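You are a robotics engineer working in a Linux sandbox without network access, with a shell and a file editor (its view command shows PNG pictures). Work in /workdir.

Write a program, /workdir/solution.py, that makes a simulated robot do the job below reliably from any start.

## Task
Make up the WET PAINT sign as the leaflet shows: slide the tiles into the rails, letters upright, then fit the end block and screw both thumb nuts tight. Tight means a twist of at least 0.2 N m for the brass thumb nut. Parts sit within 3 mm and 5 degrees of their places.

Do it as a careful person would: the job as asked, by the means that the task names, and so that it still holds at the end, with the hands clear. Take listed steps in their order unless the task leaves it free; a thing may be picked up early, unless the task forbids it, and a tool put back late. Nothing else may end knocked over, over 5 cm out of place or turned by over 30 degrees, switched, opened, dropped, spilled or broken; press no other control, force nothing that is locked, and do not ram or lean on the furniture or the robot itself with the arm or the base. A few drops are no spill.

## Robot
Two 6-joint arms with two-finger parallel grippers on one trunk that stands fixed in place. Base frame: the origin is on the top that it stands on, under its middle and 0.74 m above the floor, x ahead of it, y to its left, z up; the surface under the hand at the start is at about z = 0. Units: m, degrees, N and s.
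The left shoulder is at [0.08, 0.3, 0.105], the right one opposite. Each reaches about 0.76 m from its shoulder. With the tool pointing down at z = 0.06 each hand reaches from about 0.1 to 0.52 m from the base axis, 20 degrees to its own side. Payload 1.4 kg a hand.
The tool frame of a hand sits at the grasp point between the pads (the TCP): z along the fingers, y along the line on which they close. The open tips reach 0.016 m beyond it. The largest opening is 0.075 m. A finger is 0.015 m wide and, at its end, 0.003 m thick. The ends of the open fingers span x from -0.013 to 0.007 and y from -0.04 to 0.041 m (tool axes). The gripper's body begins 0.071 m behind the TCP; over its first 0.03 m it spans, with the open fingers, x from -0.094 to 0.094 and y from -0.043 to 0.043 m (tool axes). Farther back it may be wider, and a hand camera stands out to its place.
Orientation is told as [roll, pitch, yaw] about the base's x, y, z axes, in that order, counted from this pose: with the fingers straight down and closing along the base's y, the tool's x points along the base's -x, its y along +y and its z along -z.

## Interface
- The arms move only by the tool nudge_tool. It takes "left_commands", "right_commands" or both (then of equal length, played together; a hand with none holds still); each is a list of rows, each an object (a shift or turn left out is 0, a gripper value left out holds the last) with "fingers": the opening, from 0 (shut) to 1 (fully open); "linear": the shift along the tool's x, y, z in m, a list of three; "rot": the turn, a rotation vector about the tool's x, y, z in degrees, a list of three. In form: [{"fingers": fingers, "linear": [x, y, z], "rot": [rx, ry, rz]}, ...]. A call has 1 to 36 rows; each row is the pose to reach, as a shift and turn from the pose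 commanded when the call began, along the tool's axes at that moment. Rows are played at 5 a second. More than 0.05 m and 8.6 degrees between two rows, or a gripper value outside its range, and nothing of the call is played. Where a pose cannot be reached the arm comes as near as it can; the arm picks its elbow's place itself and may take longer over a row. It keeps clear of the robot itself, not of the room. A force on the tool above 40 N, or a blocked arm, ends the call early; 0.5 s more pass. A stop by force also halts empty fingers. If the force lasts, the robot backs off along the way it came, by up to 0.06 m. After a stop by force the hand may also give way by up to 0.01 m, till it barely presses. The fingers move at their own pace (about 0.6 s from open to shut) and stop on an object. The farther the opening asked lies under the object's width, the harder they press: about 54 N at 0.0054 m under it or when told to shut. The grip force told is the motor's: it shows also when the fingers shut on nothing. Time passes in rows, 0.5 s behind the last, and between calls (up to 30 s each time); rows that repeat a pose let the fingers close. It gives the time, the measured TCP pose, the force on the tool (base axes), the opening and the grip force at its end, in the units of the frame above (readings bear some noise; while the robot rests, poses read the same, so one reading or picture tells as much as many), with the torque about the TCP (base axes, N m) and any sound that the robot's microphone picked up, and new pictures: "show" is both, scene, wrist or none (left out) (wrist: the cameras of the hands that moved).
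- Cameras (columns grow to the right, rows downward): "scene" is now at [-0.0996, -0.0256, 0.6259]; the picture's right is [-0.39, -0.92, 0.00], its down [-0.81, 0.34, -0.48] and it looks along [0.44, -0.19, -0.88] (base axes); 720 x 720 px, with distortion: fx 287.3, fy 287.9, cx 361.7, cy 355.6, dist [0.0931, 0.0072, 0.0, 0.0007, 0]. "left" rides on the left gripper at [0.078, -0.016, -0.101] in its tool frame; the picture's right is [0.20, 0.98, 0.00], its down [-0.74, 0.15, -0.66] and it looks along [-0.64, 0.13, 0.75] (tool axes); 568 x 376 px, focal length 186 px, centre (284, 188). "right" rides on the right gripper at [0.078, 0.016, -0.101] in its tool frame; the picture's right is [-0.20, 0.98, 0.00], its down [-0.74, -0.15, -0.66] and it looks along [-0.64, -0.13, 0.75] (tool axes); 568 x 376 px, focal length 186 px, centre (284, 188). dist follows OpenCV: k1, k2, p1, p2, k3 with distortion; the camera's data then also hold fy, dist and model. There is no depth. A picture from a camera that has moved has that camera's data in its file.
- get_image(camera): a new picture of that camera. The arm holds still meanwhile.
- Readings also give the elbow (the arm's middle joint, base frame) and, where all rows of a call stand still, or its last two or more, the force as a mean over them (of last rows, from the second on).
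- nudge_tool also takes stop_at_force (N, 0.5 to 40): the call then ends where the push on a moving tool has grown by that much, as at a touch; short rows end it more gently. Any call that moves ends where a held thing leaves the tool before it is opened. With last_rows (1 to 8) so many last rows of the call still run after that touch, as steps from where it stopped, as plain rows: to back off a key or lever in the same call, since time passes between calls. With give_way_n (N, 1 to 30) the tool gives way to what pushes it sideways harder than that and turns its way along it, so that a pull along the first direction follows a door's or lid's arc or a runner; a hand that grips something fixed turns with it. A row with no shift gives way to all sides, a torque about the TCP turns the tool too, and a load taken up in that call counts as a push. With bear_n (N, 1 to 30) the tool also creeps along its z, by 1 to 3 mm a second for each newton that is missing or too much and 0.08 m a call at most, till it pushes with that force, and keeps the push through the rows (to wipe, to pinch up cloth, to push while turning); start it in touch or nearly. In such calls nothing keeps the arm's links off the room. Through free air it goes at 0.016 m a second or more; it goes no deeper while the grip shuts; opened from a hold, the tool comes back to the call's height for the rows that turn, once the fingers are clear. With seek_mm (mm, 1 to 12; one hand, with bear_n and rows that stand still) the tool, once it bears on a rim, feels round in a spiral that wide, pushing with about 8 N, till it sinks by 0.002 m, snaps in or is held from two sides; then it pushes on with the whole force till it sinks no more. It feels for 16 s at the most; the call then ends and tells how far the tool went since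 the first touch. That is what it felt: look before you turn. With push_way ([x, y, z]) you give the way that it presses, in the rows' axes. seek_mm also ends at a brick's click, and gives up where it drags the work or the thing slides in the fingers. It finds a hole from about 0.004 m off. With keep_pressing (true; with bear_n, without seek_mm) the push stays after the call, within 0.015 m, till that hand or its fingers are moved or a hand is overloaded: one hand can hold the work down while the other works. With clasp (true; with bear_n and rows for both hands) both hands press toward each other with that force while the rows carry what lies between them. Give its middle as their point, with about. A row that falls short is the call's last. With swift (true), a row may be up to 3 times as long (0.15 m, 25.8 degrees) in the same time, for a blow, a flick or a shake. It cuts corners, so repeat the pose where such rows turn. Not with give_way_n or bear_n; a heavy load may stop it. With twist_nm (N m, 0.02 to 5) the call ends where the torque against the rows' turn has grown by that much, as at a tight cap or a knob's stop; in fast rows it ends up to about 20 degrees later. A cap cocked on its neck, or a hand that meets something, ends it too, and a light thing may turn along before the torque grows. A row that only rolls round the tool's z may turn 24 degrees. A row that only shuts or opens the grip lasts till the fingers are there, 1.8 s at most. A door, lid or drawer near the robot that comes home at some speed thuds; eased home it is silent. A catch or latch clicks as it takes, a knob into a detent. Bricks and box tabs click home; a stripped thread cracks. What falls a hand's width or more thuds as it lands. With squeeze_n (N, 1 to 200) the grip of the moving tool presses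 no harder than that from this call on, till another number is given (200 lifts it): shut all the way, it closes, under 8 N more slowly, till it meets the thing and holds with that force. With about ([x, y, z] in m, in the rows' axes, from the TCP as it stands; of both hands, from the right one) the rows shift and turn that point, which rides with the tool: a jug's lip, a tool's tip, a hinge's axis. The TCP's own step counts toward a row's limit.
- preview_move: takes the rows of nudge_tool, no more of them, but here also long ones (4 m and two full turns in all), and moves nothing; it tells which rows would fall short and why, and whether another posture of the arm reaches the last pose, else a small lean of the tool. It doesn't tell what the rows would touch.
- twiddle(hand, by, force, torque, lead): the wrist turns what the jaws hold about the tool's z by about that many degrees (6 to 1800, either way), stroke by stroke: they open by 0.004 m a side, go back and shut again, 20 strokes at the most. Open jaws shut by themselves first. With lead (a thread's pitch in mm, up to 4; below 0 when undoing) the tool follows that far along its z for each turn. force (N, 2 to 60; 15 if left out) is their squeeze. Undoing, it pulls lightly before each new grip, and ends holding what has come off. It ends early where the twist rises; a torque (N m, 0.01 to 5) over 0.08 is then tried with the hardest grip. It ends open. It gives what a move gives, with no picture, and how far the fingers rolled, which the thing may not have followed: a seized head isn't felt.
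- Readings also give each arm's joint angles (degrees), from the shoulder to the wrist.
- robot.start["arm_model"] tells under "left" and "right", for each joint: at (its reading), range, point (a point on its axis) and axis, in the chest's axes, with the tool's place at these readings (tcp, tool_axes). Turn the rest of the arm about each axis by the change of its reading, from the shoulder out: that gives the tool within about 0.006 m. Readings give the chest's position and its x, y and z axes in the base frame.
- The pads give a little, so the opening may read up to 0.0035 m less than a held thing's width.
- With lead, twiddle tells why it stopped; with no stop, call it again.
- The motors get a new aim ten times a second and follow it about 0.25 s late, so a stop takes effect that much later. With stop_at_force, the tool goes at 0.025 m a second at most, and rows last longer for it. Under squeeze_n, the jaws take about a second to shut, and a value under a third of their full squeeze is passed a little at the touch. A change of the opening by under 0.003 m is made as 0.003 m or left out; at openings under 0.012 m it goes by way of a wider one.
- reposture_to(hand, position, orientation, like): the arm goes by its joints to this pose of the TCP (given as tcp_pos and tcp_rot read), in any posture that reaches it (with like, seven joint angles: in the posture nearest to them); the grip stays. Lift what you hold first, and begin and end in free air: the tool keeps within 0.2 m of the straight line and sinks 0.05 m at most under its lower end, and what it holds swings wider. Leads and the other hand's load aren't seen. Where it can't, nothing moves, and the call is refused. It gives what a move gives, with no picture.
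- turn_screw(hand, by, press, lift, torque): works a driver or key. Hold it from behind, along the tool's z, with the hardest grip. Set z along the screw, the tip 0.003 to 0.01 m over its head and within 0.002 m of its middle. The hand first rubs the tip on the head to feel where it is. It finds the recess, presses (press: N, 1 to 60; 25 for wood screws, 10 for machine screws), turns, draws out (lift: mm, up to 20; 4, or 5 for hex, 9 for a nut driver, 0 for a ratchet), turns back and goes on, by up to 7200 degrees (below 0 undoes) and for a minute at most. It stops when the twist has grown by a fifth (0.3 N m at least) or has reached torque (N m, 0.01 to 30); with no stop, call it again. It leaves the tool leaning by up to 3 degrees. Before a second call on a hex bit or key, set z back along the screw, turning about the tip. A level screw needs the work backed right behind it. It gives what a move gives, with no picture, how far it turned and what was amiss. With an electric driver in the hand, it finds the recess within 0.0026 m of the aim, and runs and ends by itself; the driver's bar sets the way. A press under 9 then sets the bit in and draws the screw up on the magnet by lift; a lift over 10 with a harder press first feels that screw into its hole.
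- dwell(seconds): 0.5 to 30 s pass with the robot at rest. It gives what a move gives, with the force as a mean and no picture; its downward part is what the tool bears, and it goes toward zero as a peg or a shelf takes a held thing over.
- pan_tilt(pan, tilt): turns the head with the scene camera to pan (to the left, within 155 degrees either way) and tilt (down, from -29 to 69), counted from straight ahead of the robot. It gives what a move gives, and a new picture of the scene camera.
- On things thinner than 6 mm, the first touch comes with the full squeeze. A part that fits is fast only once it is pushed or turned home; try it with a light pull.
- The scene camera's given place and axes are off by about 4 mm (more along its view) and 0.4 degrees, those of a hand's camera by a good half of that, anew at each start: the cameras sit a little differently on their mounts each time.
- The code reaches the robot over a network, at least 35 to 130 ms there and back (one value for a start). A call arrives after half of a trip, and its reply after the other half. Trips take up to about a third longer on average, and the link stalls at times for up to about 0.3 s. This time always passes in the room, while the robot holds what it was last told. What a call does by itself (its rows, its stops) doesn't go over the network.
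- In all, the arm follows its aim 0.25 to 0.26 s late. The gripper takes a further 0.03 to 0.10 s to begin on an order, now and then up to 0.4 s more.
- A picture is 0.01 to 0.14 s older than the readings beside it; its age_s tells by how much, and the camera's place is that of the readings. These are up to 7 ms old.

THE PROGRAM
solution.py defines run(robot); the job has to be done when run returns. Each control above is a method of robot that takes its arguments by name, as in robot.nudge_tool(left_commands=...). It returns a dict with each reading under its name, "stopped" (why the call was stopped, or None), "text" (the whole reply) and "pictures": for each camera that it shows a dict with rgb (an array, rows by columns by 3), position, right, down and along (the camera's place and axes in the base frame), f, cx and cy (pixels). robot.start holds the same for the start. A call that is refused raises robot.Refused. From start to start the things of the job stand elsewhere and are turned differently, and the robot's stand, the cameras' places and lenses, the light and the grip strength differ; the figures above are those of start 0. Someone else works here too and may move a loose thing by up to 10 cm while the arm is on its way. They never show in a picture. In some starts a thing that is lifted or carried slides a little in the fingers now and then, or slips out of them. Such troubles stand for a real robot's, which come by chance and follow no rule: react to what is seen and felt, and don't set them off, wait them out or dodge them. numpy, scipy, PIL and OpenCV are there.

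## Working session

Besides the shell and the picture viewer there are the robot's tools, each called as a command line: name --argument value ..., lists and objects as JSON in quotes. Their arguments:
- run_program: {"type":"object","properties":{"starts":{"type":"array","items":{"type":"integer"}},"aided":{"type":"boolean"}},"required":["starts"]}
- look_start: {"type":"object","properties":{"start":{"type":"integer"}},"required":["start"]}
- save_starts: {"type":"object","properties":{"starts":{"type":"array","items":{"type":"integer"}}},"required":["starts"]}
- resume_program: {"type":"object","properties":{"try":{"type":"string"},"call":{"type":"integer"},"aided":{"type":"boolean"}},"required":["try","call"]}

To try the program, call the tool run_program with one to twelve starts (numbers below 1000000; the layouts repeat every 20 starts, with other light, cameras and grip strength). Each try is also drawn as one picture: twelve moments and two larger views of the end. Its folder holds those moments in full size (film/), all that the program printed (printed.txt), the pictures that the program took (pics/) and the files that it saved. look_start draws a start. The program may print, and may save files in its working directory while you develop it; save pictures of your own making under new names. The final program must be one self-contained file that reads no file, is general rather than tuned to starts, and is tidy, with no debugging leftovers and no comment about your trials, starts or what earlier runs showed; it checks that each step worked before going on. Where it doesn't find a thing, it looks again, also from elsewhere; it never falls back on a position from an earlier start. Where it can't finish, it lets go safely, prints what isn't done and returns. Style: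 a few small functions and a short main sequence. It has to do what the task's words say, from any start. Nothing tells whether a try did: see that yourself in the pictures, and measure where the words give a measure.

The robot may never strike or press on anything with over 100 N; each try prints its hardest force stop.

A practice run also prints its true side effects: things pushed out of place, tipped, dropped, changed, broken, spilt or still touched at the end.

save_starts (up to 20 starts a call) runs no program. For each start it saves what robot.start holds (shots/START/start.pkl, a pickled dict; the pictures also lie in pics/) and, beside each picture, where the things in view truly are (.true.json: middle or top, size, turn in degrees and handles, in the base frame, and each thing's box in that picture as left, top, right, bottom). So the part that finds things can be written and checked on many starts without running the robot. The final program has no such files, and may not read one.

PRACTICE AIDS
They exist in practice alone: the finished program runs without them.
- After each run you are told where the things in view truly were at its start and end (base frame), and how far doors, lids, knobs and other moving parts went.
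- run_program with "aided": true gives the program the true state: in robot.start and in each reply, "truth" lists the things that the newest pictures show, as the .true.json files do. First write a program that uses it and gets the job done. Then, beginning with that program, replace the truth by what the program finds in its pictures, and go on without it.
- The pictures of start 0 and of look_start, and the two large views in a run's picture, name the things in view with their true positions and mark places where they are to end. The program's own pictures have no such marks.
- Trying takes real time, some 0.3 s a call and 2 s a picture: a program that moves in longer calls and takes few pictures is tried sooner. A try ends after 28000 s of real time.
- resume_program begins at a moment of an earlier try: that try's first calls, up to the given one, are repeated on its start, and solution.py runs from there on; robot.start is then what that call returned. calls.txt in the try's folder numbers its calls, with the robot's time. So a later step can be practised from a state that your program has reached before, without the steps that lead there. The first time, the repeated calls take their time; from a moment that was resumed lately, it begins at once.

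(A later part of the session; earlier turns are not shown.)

run_program --starts '[1009,1010,1011,1012,1013,1014,1015,1016,1017,1018,1019]'

```text
start 1009: the program ran to its end; ended at 1827 s after 992 calls; force stops 0; side effects: none; picture: runs/092_start1009/film.png
truly, at the start (base frame, m): railed sign board middle [0.279, 0.121, 0.019], turned -5.0 degrees; diamond tile middle [0.437, 0.405, 0.011], turned -81.0 degrees; letter w tile middle [0.465, -0.187, 0.011], turned -85.0 degrees; letter e tile middle [0.338, 0.481, 0.011], turned -81.0 degrees; letter t tile middle [0.267, 0.379, 0.011], turned -81.0 degrees; diamond tile middle [0.386, -0.269, 0.011], turned -85.0 degrees; letter p tile middle [0.253, 0.467, 0.011], turned -81.0 degrees; letter a tile middle [0.471, -0.262, 0.011], turned -85.0 degrees; letter i tile middle [0.423, 0.494, 0.011], turned -81.0 degrees; letter n tile middle [0.352, 0.392, 0.011], turned -81.0 degrees; letter t tile middle [0.38, -0.194, 0.011], turned -85.0 degrees; end block middle [0.421, -0.343, 0.01], turned -85.0 degrees; brass thumb nut middle [0.267, -0.191, 0.011], turned -125.0 degrees; brass thumb nut middle [0.12, -0.132, 0.007], turned -35.0 degrees; end block tray middle [0.386, -0.272, 0.007], turned -85.0 degrees; tile tray middle [0.345, 0.436, 0.007], turned -81.0 degrees
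truly, at the end (base frame, m): railed sign board middle [0.278, 0.121, 0.019], turned -5.0 degrees; diamond tile middle [0.192, 0.164, 0.021], turned -5.0 degrees; letter w tile middle [0.236, 0.16, 0.021], turned -5.0 degrees; letter e tile middle [0.28, 0.157, 0.021], turned -5.0 degrees; letter t tile middle [0.362, 0.078, 0.021], turned -4.0 degrees; diamond tile middle [0.367, 0.15, 0.021], turned -5.0 degrees; letter p tile middle [0.186, 0.093, 0.021], turned -5.0 degrees; letter a tile middle [0.23, 0.089, 0.021], turned -5.0 degrees; letter i tile middle [0.274, 0.085, 0.021], turned -5.0 degrees; letter n tile middle [0.318, 0.082, 0.021], turned -5.0 degrees; letter t tile middle [0.324, 0.153, 0.021], turned -5.0 degrees; end block middle [0.413, 0.11, 0.02], turned -5.0 degrees; brass thumb nut middle [0.42, 0.184, 0.033], turned 125.0 degrees; brass thumb nut middle [0.408, 0.037, 0.033], turned -17.0 degrees; orange t-shirt middle [0.297, -0.54, 0.035], its own corners (two of the hem, then the upper outer ends) [[0.216, -0.535, 0.002], [0.292, -0.517, 0.001], [0.313, -0.638, 0.001], [0.236, -0.467, 0.003]], the middle of its top edge [0.389, -0.593, 0.002], 17% lying open; tile tray middle [0.345, 0.436, 0.007], turned -81.0 degrees
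a thumb nut: the nut is not where it was
The sign is made up.

start 1010: the program ran to its end; ended at 1490 s after 771 calls; force stops 0; side effects: none; picture: runs/092_start1010/film.png
truly, at the start (base frame, m): railed sign board middle [0.261, 0.027, 0.019], turned -21.0 degrees; diamond tile middle [0.424, 0.315, 0.011], turned -87.0 degrees; letter w tile middle [0.429, -0.275, 0.011], turned -90.0 degrees; letter e tile middle [0.333, 0.4, 0.011], turned -87.0 degrees; letter t tile middle [0.252, 0.305, 0.011], turned -87.0 degrees; diamond tile middle [0.343, -0.35, 0.011], turned -90.0 degrees; letter p tile middle [0.247, 0.395, 0.011], turned -87.0 degrees; letter a tile middle [0.429, -0.35, 0.011], turned -90.0 degrees; letter i tile middle [0.419, 0.405, 0.011], turned -87.0 degrees; letter n tile middle [0.338, 0.31, 0.011], turned -87.0 degrees; letter t tile middle [0.343, -0.275, 0.011], turned -90.0 degrees; end block middle [0.372, -0.427, 0.01], turned -90.0 degrees; brass thumb nut middle [0.152, -0.161, 0.007], turned -83.0 degrees; brass thumb nut middle [0.189, -0.243, 0.007], turned 166.0 degrees; tile tray middle [0.335, 0.355, 0.007], turned -87.0 degrees; end block tray middle [0.343, -0.353, 0.007], turned -90.0 degrees
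truly, at the end (base frame, m): railed sign board middle [0.261, 0.03, 0.019], turned -20.0 degrees; diamond tile middle [0.355, 0.034, 0.021], turned -20.0 degrees; letter w tile middle [0.231, 0.079, 0.021], turned -20.0 degrees; letter e tile middle [0.272, 0.064, 0.021], turned -20.0 degrees; letter t tile middle [0.331, -0.034, 0.021], turned -19.0 degrees; diamond tile middle [0.19, 0.094, 0.021], turned -20.0 degrees; letter p tile middle [0.166, 0.026, 0.021], turned -19.0 degrees; letter a tile middle [0.207, 0.011, 0.021], turned -19.0 degrees; letter i tile middle [0.248, -0.004, 0.021], turned -19.0 degrees; letter n tile middle [0.29, -0.019, 0.021], turned -19.0 degrees; letter t tile middle [0.314, 0.049, 0.021], turned -20.0 degrees; end block middle [0.389, -0.017, 0.02], turned -19.0 degrees; brass thumb nut middle [0.414, 0.054, 0.033], turned -72.0 degrees; brass thumb nut middle [0.364, -0.086, 0.033], turned 145.0 degrees; orange t-shirt middle [0.297, -0.64, 0.035], its own corners (two of the hem, then the upper outer ends) [[0.216, -0.635, 0.002], [0.292, -0.617, 0.001], [0.313, -0.738, 0.001], [0.236, -0.567, 0.003]], the middle of its top edge [0.389, -0.693, 0.002], 17% lying open; tile tray middle [0.335, 0.355, 0.007], turned -87.0 degrees
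The sign is made up.

start 1011: the program ran to its end; ended at 1520 s after 832 calls; force stops 0; side effects: none; picture: runs/092_start1011/film.png
truly, at the start (base frame, m): railed sign board middle [0.304, -0.133, 0.019], turned -105.0 degrees; diamond tile middle [0.443, 0.147, 0.011], turned -94.0 degrees; letter w tile middle [0.414, -0.374, 0.011], turned -84.0 degrees; letter e tile middle [0.363, 0.243, 0.011], turned -94.0 degrees; letter t tile middle [0.272, 0.159, 0.011], turned -94.0 degrees; diamond tile middle [0.337, -0.459, 0.011], turned -84.0 degrees; letter p tile middle [0.278, 0.249, 0.011], turned -94.0 degrees; letter a tile middle [0.422, -0.449, 0.011], turned -84.0 degrees; letter i tile middle [0.449, 0.237, 0.011], turned -94.0 degrees; letter n tile middle [0.358, 0.153, 0.011], turned -94.0 degrees; letter t tile middle [0.329, -0.384, 0.011], turned -84.0 degrees; end block middle [0.376, -0.532, 0.01], turned -84.0 degrees; brass thumb nut middle [0.234, -0.379, 0.011], turned 81.0 degrees; tile tray middle [0.361, 0.198, 0.007], turned -94.0 degrees; end block tray middle [0.337, -0.462, 0.007], turned -84.0 degrees; wet paint sign leaflet middle [0.631, -0.107, 0.133], turned -90.0 degrees
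truly, at the end (base frame, m): railed sign board middle [0.306, -0.134, 0.019], turned -104.0 degrees; diamond tile middle [0.319, -0.228, 0.021], turned -104.0 degrees; letter w tile middle [0.352, -0.1, 0.021], turned -105.0 degrees; letter e tile middle [0.341, -0.143, 0.021], turned -105.0 degrees; letter t tile middle [0.25, -0.21, 0.021], turned -104.0 degrees; diamond tile middle [0.363, -0.057, 0.021], turned -104.0 degrees; letter p tile middle [0.294, -0.039, 0.021], turned -104.0 degrees; letter a tile middle [0.283, -0.082, 0.021], turned -104.0 degrees; letter i tile middle [0.272, -0.125, 0.021], turned -104.0 degrees; letter n tile middle [0.261, -0.167, 0.021], turned -104.0 degrees; letter t tile middle [0.33, -0.185, 0.021], turned -105.0 degrees; end block middle [0.272, -0.267, 0.02], turned -104.0 degrees; brass thumb nut middle [0.344, -0.285, 0.033], turned 127.0 degrees; brass thumb nut middle [0.201, -0.248, 0.033], turned -5.0 degrees; orange t-shirt middle [0.297, -0.74, 0.035], its own corners (two of the hem, then the upper outer ends) [[0.216, -0.735, 0.002], [0.292, -0.717, 0.001], [0.313, -0.838, 0.001], [0.236, -0.667, 0.003]], the middle of its top edge [0.389, -0.793, 0.002], 17% lying open; end block tray middle [0.337, -0.462, 0.007], turned -84.0 degrees
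The sign is made up.

start 1012: the program ran to its end; ended at 1458 s after 808 calls; force stops 0; side effects: none; picture: runs/092_start1012/film.png
truly, at the start (base frame, m): railed sign board middle [0.357, -0.235, 0.019], turned -114.0 degrees; diamond tile middle [0.447, 0.086, 0.011], turned -96.0 degrees; letter w tile middle [0.442, -0.481, 0.011], turned -91.0 degrees; letter e tile middle [0.371, 0.185, 0.011], turned -96.0 degrees; letter t tile middle [0.276, 0.105, 0.011], turned -96.0 degrees; diamond tile middle [0.355, -0.555, 0.011], turned -91.0 degrees; letter p tile middle [0.286, 0.195, 0.011], turned -96.0 degrees; letter a tile middle [0.441, -0.556, 0.011], turned -91.0 degrees; letter i tile middle [0.457, 0.175, 0.011], turned -96.0 degrees; letter n tile middle [0.361, 0.096, 0.011], turned -96.0 degrees; letter t tile middle [0.356, -0.48, 0.011], turned -91.0 degrees; end block middle [0.384, -0.632, 0.01], turned -91.0 degrees; brass thumb nut middle [0.289, -0.488, 0.011], turned 160.0 degrees; brass thumb nut middle [0.107, -0.448, 0.007], turned 60.0 degrees; end block tray middle [0.355, -0.558, 0.007], turned -91.0 degrees; tile tray middle [0.366, 0.14, 0.007], turned -96.0 degrees
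truly, at the end (base frame, m): railed sign board middle [0.357, -0.236, 0.019], turned -114.0 degrees; diamond tile middle [0.354, -0.33, 0.021], turned -115.0 degrees; letter w tile middle [0.409, -0.21, 0.021], turned -115.0 degrees; letter e tile middle [0.39, -0.25, 0.021], turned -115.0 degrees; letter t tile middle [0.289, -0.301, 0.021], turned -114.0 degrees; diamond tile middle [0.427, -0.17, 0.021], turned -115.0 degrees; letter p tile middle [0.361, -0.14, 0.021], turned -114.0 degrees; letter a tile middle [0.343, -0.181, 0.021], turned -114.0 degrees; letter i tile middle [0.325, -0.221, 0.021], turned -114.0 degrees; letter n tile middle [0.306, -0.261, 0.021], turned -114.0 degrees; letter t tile middle [0.372, -0.29, 0.021], turned -115.0 degrees; end block middle [0.301, -0.36, 0.02], turned -114.0 degrees; brass thumb nut middle [0.368, -0.391, 0.033], turned -164.0 degrees; brass thumb nut middle [0.233, -0.33, 0.033], turned 93.0 degrees; end block tray middle [0.355, -0.558, 0.007], turned -91.0 degrees; orange t-shirt middle [0.297, -0.84, 0.035], its own corners (two of the hem, then the upper outer ends) [[0.216, -0.835, 0.002], [0.292, -0.817, 0.001], [0.313, -0.938, 0.001], [0.236, -0.767, 0.003]], the middle of its top edge [0.389, -0.893, 0.002], 17% lying open
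The sign is made up.

start 1013: the program ran to its end; ended at 1494 s after 844 calls; force stops 0; side effects: none; picture: runs/092_start1013/film.png
truly, at the start (base frame, m): railed sign board middle [0.352, -0.094, 0.019], turned -88.0 degrees; diamond tile middle [0.452, 0.188, 0.011], turned -92.0 degrees; letter w tile middle [0.449, -0.359, 0.011], turned -98.0 degrees; letter e tile middle [0.369, 0.281, 0.011], turned -92.0 degrees; letter t tile middle [0.28, 0.194, 0.011], turned -92.0 degrees; diamond tile middle [0.353, -0.421, 0.011], turned -98.0 degrees; letter p tile middle [0.283, 0.284, 0.011], turned -92.0 degrees; letter a tile middle [0.439, -0.433, 0.011], turned -98.0 degrees; letter i tile middle [0.455, 0.278, 0.011], turned -92.0 degrees; letter n tile middle [0.366, 0.191, 0.011], turned -92.0 degrees; letter t tile middle [0.364, -0.347, 0.011], turned -98.0 degrees; end block middle [0.372, -0.502, 0.01], turned -98.0 degrees; brass thumb nut middle [0.191, -0.237, 0.007], turned 44.0 degrees; brass thumb nut middle [0.264, -0.411, 0.011], turned 82.0 degrees; tile tray middle [0.368, 0.236, 0.007], turned -92.0 degrees; end block tray middle [0.353, -0.424, 0.007], turned -98.0 degrees
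truly, at the end (base frame, m): railed sign board middle [0.352, -0.094, 0.019], turned -88.0 degrees; diamond tile middle [0.391, -0.18, 0.021], turned -88.0 degrees; letter w tile middle [0.387, -0.048, 0.021], turned -88.0 degrees; letter e tile middle [0.388, -0.092, 0.021], turned -88.0 degrees; letter t tile middle [0.319, -0.182, 0.021], turned -88.0 degrees; diamond tile middle [0.385, -0.004, 0.021], turned -88.0 degrees; letter p tile middle [0.313, -0.006, 0.021], turned -88.0 degrees; letter a tile middle [0.315, -0.05, 0.021], turned -88.0 degrees; letter i tile middle [0.316, -0.094, 0.021], turned -88.0 degrees; letter n tile middle [0.318, -0.138, 0.021], turned -88.0 degrees; letter t tile middle [0.389, -0.136, 0.021], turned -88.0 degrees; end block middle [0.357, -0.231, 0.02], turned -88.0 degrees; brass thumb nut middle [0.431, -0.228, 0.033], turned 102.0 degrees; brass thumb nut middle [0.283, -0.233, 0.033], turned 141.0 degrees; orange t-shirt middle [0.297, -0.74, 0.035], its own corners (two of the hem, then the upper outer ends) [[0.216, -0.735, 0.002], [0.292, -0.717, 0.001], [0.313, -0.838, 0.001], [0.236, -0.667, 0.003]], the middle of its top edge [0.389, -0.793, 0.002], 17% lying open; end block tray middle [0.353, -0.424, 0.007], turned -98.0 degrees
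The sign is made up.

start 1014: the program ran to its end; ended at 1453 s after 815 calls; force stops 0; side effects: none; picture: runs/092_start1014/film.png
truly, at the start (base frame, m): railed sign board middle [0.351, -0.187, 0.019], turned -91.0 degrees; diamond tile middle [0.41, 0.138, 0.011], turned -82.0 degrees; letter w tile middle [0.466, -0.439, 0.011], turned -84.0 degrees; letter e tile middle [0.313, 0.216, 0.011], turned -82.0 degrees; letter t tile middle [0.239, 0.116, 0.011], turned -82.0 degrees; diamond tile middle [0.389, -0.523, 0.011], turned -84.0 degrees; letter p tile middle [0.227, 0.205, 0.011], turned -82.0 degrees; letter a tile middle [0.474, -0.513, 0.011], turned -84.0 degrees; letter i tile middle [0.398, 0.228, 0.011], turned -82.0 degrees; letter n tile middle [0.324, 0.127, 0.011], turned -82.0 degrees; letter t tile middle [0.381, -0.448, 0.011], turned -84.0 degrees; end block middle [0.427, -0.596, 0.01], turned -84.0 degrees; brass thumb nut middle [0.165, -0.391, 0.007], turned 167.0 degrees; brass thumb nut middle [0.226, -0.319, 0.007], turned -19.0 degrees; tile tray middle [0.318, 0.172, 0.007], turned -82.0 degrees; end block tray middle [0.389, -0.526, 0.007], turned -84.0 degrees
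truly, at the end (base frame, m): railed sign board middle [0.351, -0.188, 0.019], turned -91.0 degrees; diamond tile middle [0.385, -0.275, 0.021], turned -91.0 degrees; letter w tile middle [0.388, -0.143, 0.021], turned -91.0 degrees; letter e tile middle [0.387, -0.187, 0.021], turned -91.0 degrees; letter t tile middle [0.313, -0.274, 0.021], turned -91.0 degrees; diamond tile middle [0.388, -0.099, 0.021], turned -91.0 degrees; letter p tile middle [0.316, -0.098, 0.021], turned -91.0 degrees; letter a tile middle [0.316, -0.142, 0.021], turned -91.0 degrees; letter i tile middle [0.315, -0.186, 0.021], turned -91.0 degrees; letter n tile middle [0.314, -0.23, 0.021], turned -91.0 degrees; letter t tile middle [0.386, -0.231, 0.021], turned -91.0 degrees; end block middle [0.348, -0.325, 0.02], turned -91.0 degrees; brass thumb nut middle [0.275, -0.323, 0.033], turned -138.0 degrees; brass thumb nut middle [0.423, -0.325, 0.033], turned 40.0 degrees; orange t-shirt middle [0.297, -0.79, 0.035], its own corners (two of the hem, then the upper outer ends) [[0.216, -0.785, 0.002], [0.292, -0.767, 0.001], [0.313, -0.888, 0.001], [0.236, -0.717, 0.003]], the middle of its top edge [0.389, -0.843, 0.002], 17% lying open; end block tray middle [0.389, -0.526, 0.007], turned -84.0 degrees
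The sign is made up.

start 1015: the program ran to its end; ended at 1503 s after 828 calls; force stops 0; side effects: none; picture: runs/092_start1015/film.png
truly, at the start (base frame, m): railed sign board middle [0.361, -0.089, 0.019], turned -93.0 degrees; diamond tile middle [0.398, 0.186, 0.011], turned -101.0 degrees; letter w tile middle [0.472, -0.393, 0.011], turned -85.0 degrees; letter e tile middle [0.331, 0.291, 0.011], turned -101.0 degrees; letter t tile middle [0.229, 0.22, 0.011], turned -101.0 degrees; diamond tile middle [0.393, -0.475, 0.011], turned -85.0 degrees; letter p tile middle [0.247, 0.308, 0.011], turned -101.0 degrees; letter a tile middle [0.479, -0.468, 0.011], turned -85.0 degrees; letter i tile middle [0.416, 0.274, 0.011], turned -101.0 degrees; letter n tile middle [0.313, 0.203, 0.011], turned -101.0 degrees; letter t tile middle [0.386, -0.4, 0.011], turned -85.0 degrees; end block middle [0.429, -0.549, 0.01], turned -85.0 degrees; brass thumb nut middle [0.159, -0.239, 0.007], turned 120.0 degrees; tile tray middle [0.322, 0.247, 0.007], turned -101.0 degrees; end block tray middle [0.393, -0.478, 0.007], turned -85.0 degrees; orange t-shirt middle [0.297, -0.74, 0.035], its own corners (two of the hem, then the upper outer ends) [[0.216, -0.735, 0.002], [0.292, -0.717, 0.001], [0.313, -0.838, 0.001], [0.236, -0.667, 0.003]], the middle of its top edge [0.389, -0.793, 0.002], 17% lying open
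truly, at the end (base frame, m): railed sign board middle [0.362, -0.089, 0.019], turned -93.0 degrees; diamond tile middle [0.394, -0.178, 0.021], turned -93.0 degrees; letter w tile middle [0.4, -0.046, 0.021], turned -93.0 degrees; letter e tile middle [0.398, -0.09, 0.021], turned -93.0 degrees; letter t tile middle [0.322, -0.174, 0.021], turned -93.0 degrees; diamond tile middle [0.403, -0.002, 0.021], turned -93.0 degrees; letter p tile middle [0.33, 0.002, 0.021], turned -93.0 degrees; letter a tile middle [0.329, -0.042, 0.021], turned -93.0 degrees; letter i tile middle [0.326, -0.086, 0.021], turned -93.0 degrees; letter n tile middle [0.324, -0.13, 0.021], turned -93.0 degrees; letter t tile middle [0.396, -0.134, 0.021], turned -93.0 degrees; end block middle [0.355, -0.226, 0.02], turned -93.0 degrees; brass thumb nut middle [0.429, -0.229, 0.033], turned 175.0 degrees; brass thumb nut middle [0.281, -0.221, 0.033], turned 146.0 degrees; orange t-shirt middle [0.297, -0.74, 0.035], its own corners (two of the hem, then the upper outer ends) [[0.216, -0.735, 0.002], [0.292, -0.717, 0.001], [0.313, -0.838, 0.001], [0.236, -0.667, 0.003]], the middle of its top edge [0.389, -0.793, 0.002], 17% lying open; end block tray middle [0.393, -0.478, 0.007], turned -85.0 degrees
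The sign is made up.

start 1016: the program ran to its end; ended at 1845 s after 1004 calls; force stops 0; side effects: none; picture: runs/092_start1016/film.png
truly, at the start (base frame, m): railed sign board middle [0.254, 0.107, 0.019], turned 6.0 degrees; diamond tile middle [0.395, 0.39, 0.011], turned -98.0 degrees; letter w tile middle [0.408, -0.219, 0.011], turned -91.0 degrees; letter e tile middle [0.322, 0.491, 0.011], turned -98.0 degrees; diamond tile middle [0.321, -0.293, 0.011], turned -91.0 degrees; letter p tile middle [0.236, 0.502, 0.011], turned -98.0 degrees; letter a tile middle [0.407, -0.294, 0.011], turned -91.0 degrees; letter i tile middle [0.407, 0.479, 0.011], turned -98.0 degrees; letter n tile middle [0.31, 0.402, 0.011], turned -98.0 degrees; letter t tile middle [0.322, -0.218, 0.011], turned -91.0 degrees; end block middle [0.35, -0.37, 0.01], turned -91.0 degrees; brass thumb nut middle [0.256, -0.228, 0.011], turned 74.0 degrees; brass thumb nut middle [0.096, -0.106, 0.007], turned -44.0 degrees; end block tray middle [0.321, -0.296, 0.007], turned -91.0 degrees; tile tray middle [0.316, 0.446, 0.007], turned -98.0 degrees; orange t-shirt middle [0.297, -0.54, 0.035], its own corners (two of the hem, then the upper outer ends) [[0.216, -0.535, 0.002], [0.292, -0.517, 0.001], [0.313, -0.638, 0.001], [0.236, -0.467, 0.003]], the middle of its top edge [0.389, -0.593, 0.002], 17% lying open
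truly, at the end (base frame, m): railed sign board middle [0.254, 0.108, 0.019], turned 6.0 degrees; diamond tile middle [0.162, 0.134, 0.021], turned 6.0 degrees; letter w tile middle [0.205, 0.139, 0.021], turned 6.0 degrees; letter e tile middle [0.249, 0.144, 0.021], turned 6.0 degrees; letter t tile middle [0.293, 0.148, 0.021], turned 6.0 degrees; diamond tile middle [0.337, 0.153, 0.021], turned 6.0 degrees; letter p tile middle [0.17, 0.062, 0.021], turned 6.0 degrees; letter a tile middle [0.213, 0.067, 0.021], turned 6.0 degrees; letter i tile middle [0.257, 0.072, 0.021], turned 6.0 degrees; letter n tile middle [0.301, 0.077, 0.021], turned 6.0 degrees; letter t tile middle [0.345, 0.082, 0.021], turned 6.0 degrees; end block middle [0.389, 0.123, 0.02], turned 6.0 degrees; brass thumb nut middle [0.398, 0.05, 0.033], turned 65.0 degrees; brass thumb nut middle [0.382, 0.197, 0.033], turned -124.0 degrees; orange t-shirt middle [0.297, -0.54, 0.035], its own corners (two of the hem, then the upper outer ends) [[0.216, -0.535, 0.002], [0.292, -0.517, 0.001], [0.313, -0.638, 0.001], [0.236, -0.467, 0.003]], the middle of its top edge [0.389, -0.593, 0.002], 17% lying open; tile tray middle [0.316, 0.446, 0.007], turned -98.0 degrees
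tile 4 of *WET*: the T is not where it was
The sign is made up.

start 1017: the program ran to its end; ended at 1568 s after 880 calls; force stops 0; side effects: none; picture: runs/092_start1017/film.png
truly, at the start (base frame, m): railed sign board middle [0.274, -0.051, 0.019], turned 178.0 degrees; diamond tile middle [0.42, 0.307, 0.011], turned -85.0 degrees; letter w tile middle [0.45, -0.296, 0.011], turned -86.0 degrees; letter e tile middle [0.326, 0.389, 0.011], turned -85.0 degrees; letter t tile middle [0.249, 0.291, 0.011], turned -85.0 degrees; diamond tile middle [0.369, -0.377, 0.011], turned -86.0 degrees; letter p tile middle [0.24, 0.381, 0.011], turned -85.0 degrees; letter a tile middle [0.455, -0.371, 0.011], turned -86.0 degrees; letter i tile middle [0.412, 0.397, 0.011], turned -85.0 degrees; letter n tile middle [0.335, 0.299, 0.011], turned -85.0 degrees; letter t tile middle [0.364, -0.302, 0.011], turned -86.0 degrees; end block middle [0.404, -0.452, 0.01], turned -86.0 degrees; brass thumb nut middle [0.147, -0.241, 0.007], turned -101.0 degrees; brass thumb nut middle [0.217, -0.225, 0.007], turned 91.0 degrees; tile tray middle [0.33, 0.344, 0.007], turned -85.0 degrees; end block tray middle [0.369, -0.38, 0.007], turned -86.0 degrees
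truly, at the end (base frame, m): railed sign board middle [0.275, -0.051, 0.019], turned 178.0 degrees; diamond tile middle [0.187, -0.085, 0.021], turned 178.0 degrees; letter w tile middle [0.319, -0.088, 0.021], turned 178.0 degrees; letter e tile middle [0.275, -0.087, 0.021], turned 178.0 degrees; letter t tile middle [0.189, -0.012, 0.021], turned 178.0 degrees; diamond tile middle [0.363, -0.089, 0.021], turned 178.0 degrees; letter p tile middle [0.365, -0.018, 0.021], turned 178.0 degrees; letter a tile middle [0.321, -0.017, 0.021], turned 178.0 degrees; letter i tile middle [0.277, -0.015, 0.021], turned 178.0 degrees; letter n tile middle [0.233, -0.014, 0.021], turned 178.0 degrees; letter t tile middle [0.231, -0.086, 0.021], turned 178.0 degrees; end block middle [0.139, -0.048, 0.02], turned -2.0 degrees; brass thumb nut middle [0.136, -0.121, 0.033], turned -119.0 degrees; brass thumb nut middle [0.14, 0.027, 0.033], turned 131.0 degrees; orange t-shirt middle [0.297, -0.64, 0.035], its own corners (two of the hem, then the upper outer ends) [[0.216, -0.635, 0.002], [0.292, -0.617, 0.001], [0.313, -0.738, 0.001], [0.236, -0.567, 0.003]], the middle of its top edge [0.389, -0.693, 0.002], 17% lying open; tile tray middle [0.33, 0.344, 0.007], turned -85.0 degrees
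tile 1 of *WET*: the * is not where it was
a thumb nut: a part slipped out of the right hand
The sign is made up.

start 1018: the program ran to its end; ended at 1474 s after 818 calls; force stops 0; side effects: none; picture: runs/092_start1018/film.png
truly, at the start (base frame, m): railed sign board middle [0.304, -0.09, 0.019], turned -177.0 degrees; diamond tile middle [0.431, 0.143, 0.011], turned -101.0 degrees; letter w tile middle [0.396, -0.355, 0.011], turned -86.0 degrees; letter e tile middle [0.363, 0.248, 0.011], turned -101.0 degrees; letter t tile middle [0.262, 0.175, 0.011], turned -101.0 degrees; diamond tile middle [0.316, -0.436, 0.011], turned -86.0 degrees; letter p tile middle [0.279, 0.264, 0.011], turned -101.0 degrees; letter a tile middle [0.402, -0.429, 0.011], turned -86.0 degrees; letter i tile middle [0.448, 0.231, 0.011], turned -101.0 degrees; letter n tile middle [0.346, 0.159, 0.011], turned -101.0 degrees; letter t tile middle [0.31, -0.361, 0.011], turned -86.0 degrees; end block middle [0.352, -0.51, 0.01], turned -86.0 degrees; brass thumb nut middle [0.198, -0.237, 0.007], turned -118.0 degrees; tile tray middle [0.355, 0.203, 0.007], turned -101.0 degrees; end block tray middle [0.316, -0.439, 0.007], turned -86.0 degrees; wet paint sign leaflet middle [0.629, -0.146, 0.133], turned -91.0 degrees
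truly, at the end (base frame, m): railed sign board middle [0.303, -0.089, 0.019], turned -178.0 degrees; diamond tile middle [0.394, -0.121, 0.021], turned -178.0 degrees; letter w tile middle [0.35, -0.123, 0.021], turned -178.0 degrees; letter e tile middle [0.306, -0.125, 0.021], turned -178.0 degrees; letter t tile middle [0.262, -0.126, 0.021], turned -178.0 degrees; diamond tile middle [0.218, -0.128, 0.021], turned -178.0 degrees; letter p tile middle [0.391, -0.05, 0.021], turned -178.0 degrees; letter a tile middle [0.347, -0.051, 0.021], turned -178.0 degrees; letter i tile middle [0.303, -0.053, 0.021], turned -178.0 degrees; letter n tile middle [0.259, -0.055, 0.021], turned -178.0 degrees; letter t tile middle [0.215, -0.057, 0.021], turned -178.0 degrees; end block middle [0.167, -0.093, 0.02], turned 2.0 degrees; brass thumb nut middle [0.17, -0.168, 0.033], turned -70.0 degrees; brass thumb nut middle [0.164, -0.02, 0.033], turned -25.0 degrees; end block tray middle [0.316, -0.439, 0.007], turned -86.0 degrees; orange t-shirt middle [0.297, -0.74, 0.035], its own corners (two of the hem, then the upper outer ends) [[0.216, -0.735, 0.002], [0.292, -0.717, 0.001], [0.313, -0.838, 0.001], [0.236, -0.667, 0.003]], the middle of its top edge [0.389, -0.793, 0.002], 17% lying open
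a thumb nut: a part slipped out of the right hand
The sign is made up.

start 1019: the program ran to its end; ended at 1574 s after 773 calls; force stops 0; side effects: none; picture: runs/092_start1019/film.png
truly, at the start (base frame, m): railed sign board middle [0.263, -0.023, 0.019], turned -27.0 degrees; diamond tile middle [0.437, 0.287, 0.011], turned -101.0 degrees; letter w tile middle [0.439, -0.3, 0.011], turned -90.0 degrees; letter e tile middle [0.371, 0.393, 0.011], turned -101.0 degrees; letter t tile middle [0.268, 0.322, 0.011], turned -101.0 degrees; diamond tile middle [0.352, -0.374, 0.011], turned -90.0 degrees; letter p tile middle [0.286, 0.41, 0.011], turned -101.0 degrees; letter a tile middle [0.438, -0.375, 0.011], turned -90.0 degrees; letter i tile middle [0.455, 0.376, 0.011], turned -101.0 degrees; letter n tile middle [0.353, 0.305, 0.011], turned -101.0 degrees; letter t tile middle [0.353, -0.299, 0.011], turned -90.0 degrees; end block middle [0.381, -0.451, 0.01], turned -90.0 degrees; brass thumb nut middle [0.247, -0.224, 0.007], turned 31.0 degrees; brass thumb nut middle [0.247, -0.317, 0.011], turned 1.0 degrees; tile tray middle [0.362, 0.349, 0.007], turned -101.0 degrees; end block tray middle [0.352, -0.377, 0.007], turned -90.0 degrees
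truly, at the end (base frame, m): railed sign board middle [0.262, -0.023, 0.019], turned -27.0 degrees; diamond tile middle [0.357, -0.029, 0.021], turned -27.0 degrees; letter w tile middle [0.238, 0.03, 0.021], turned -27.0 degrees; letter e tile middle [0.278, 0.01, 0.021], turned -27.0 degrees; letter t tile middle [0.325, -0.093, 0.021], turned -26.0 degrees; diamond tile middle [0.199, 0.05, 0.021], turned -27.0 degrees; letter p tile middle [0.167, -0.015, 0.021], turned -26.0 degrees; letter a tile middle [0.206, -0.034, 0.021], turned -26.0 degrees; letter i tile middle [0.246, -0.054, 0.021], turned -26.0 degrees; letter n tile middle [0.285, -0.074, 0.021], turned -26.0 degrees; letter t tile middle [0.317, -0.01, 0.021], turned -27.0 degrees; end block middle [0.385, -0.083, 0.02], turned -26.0 degrees; brass thumb nut middle [0.418, -0.017, 0.033], turned -82.0 degrees; brass thumb nut middle [0.352, -0.15, 0.033], turned 126.0 degrees; orange t-shirt middle [0.297, -0.64, 0.035], its own corners (two of the hem, then the upper outer ends) [[0.216, -0.635, 0.002], [0.292, -0.617, 0.001], [0.313, -0.738, 0.001], [0.236, -0.567, 0.003]], the middle of its top edge [0.389, -0.693, 0.002], 17% lying open; end block tray middle [0.352, -0.377, 0.007], turned -90.0 degrees
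The sign is made up.
```

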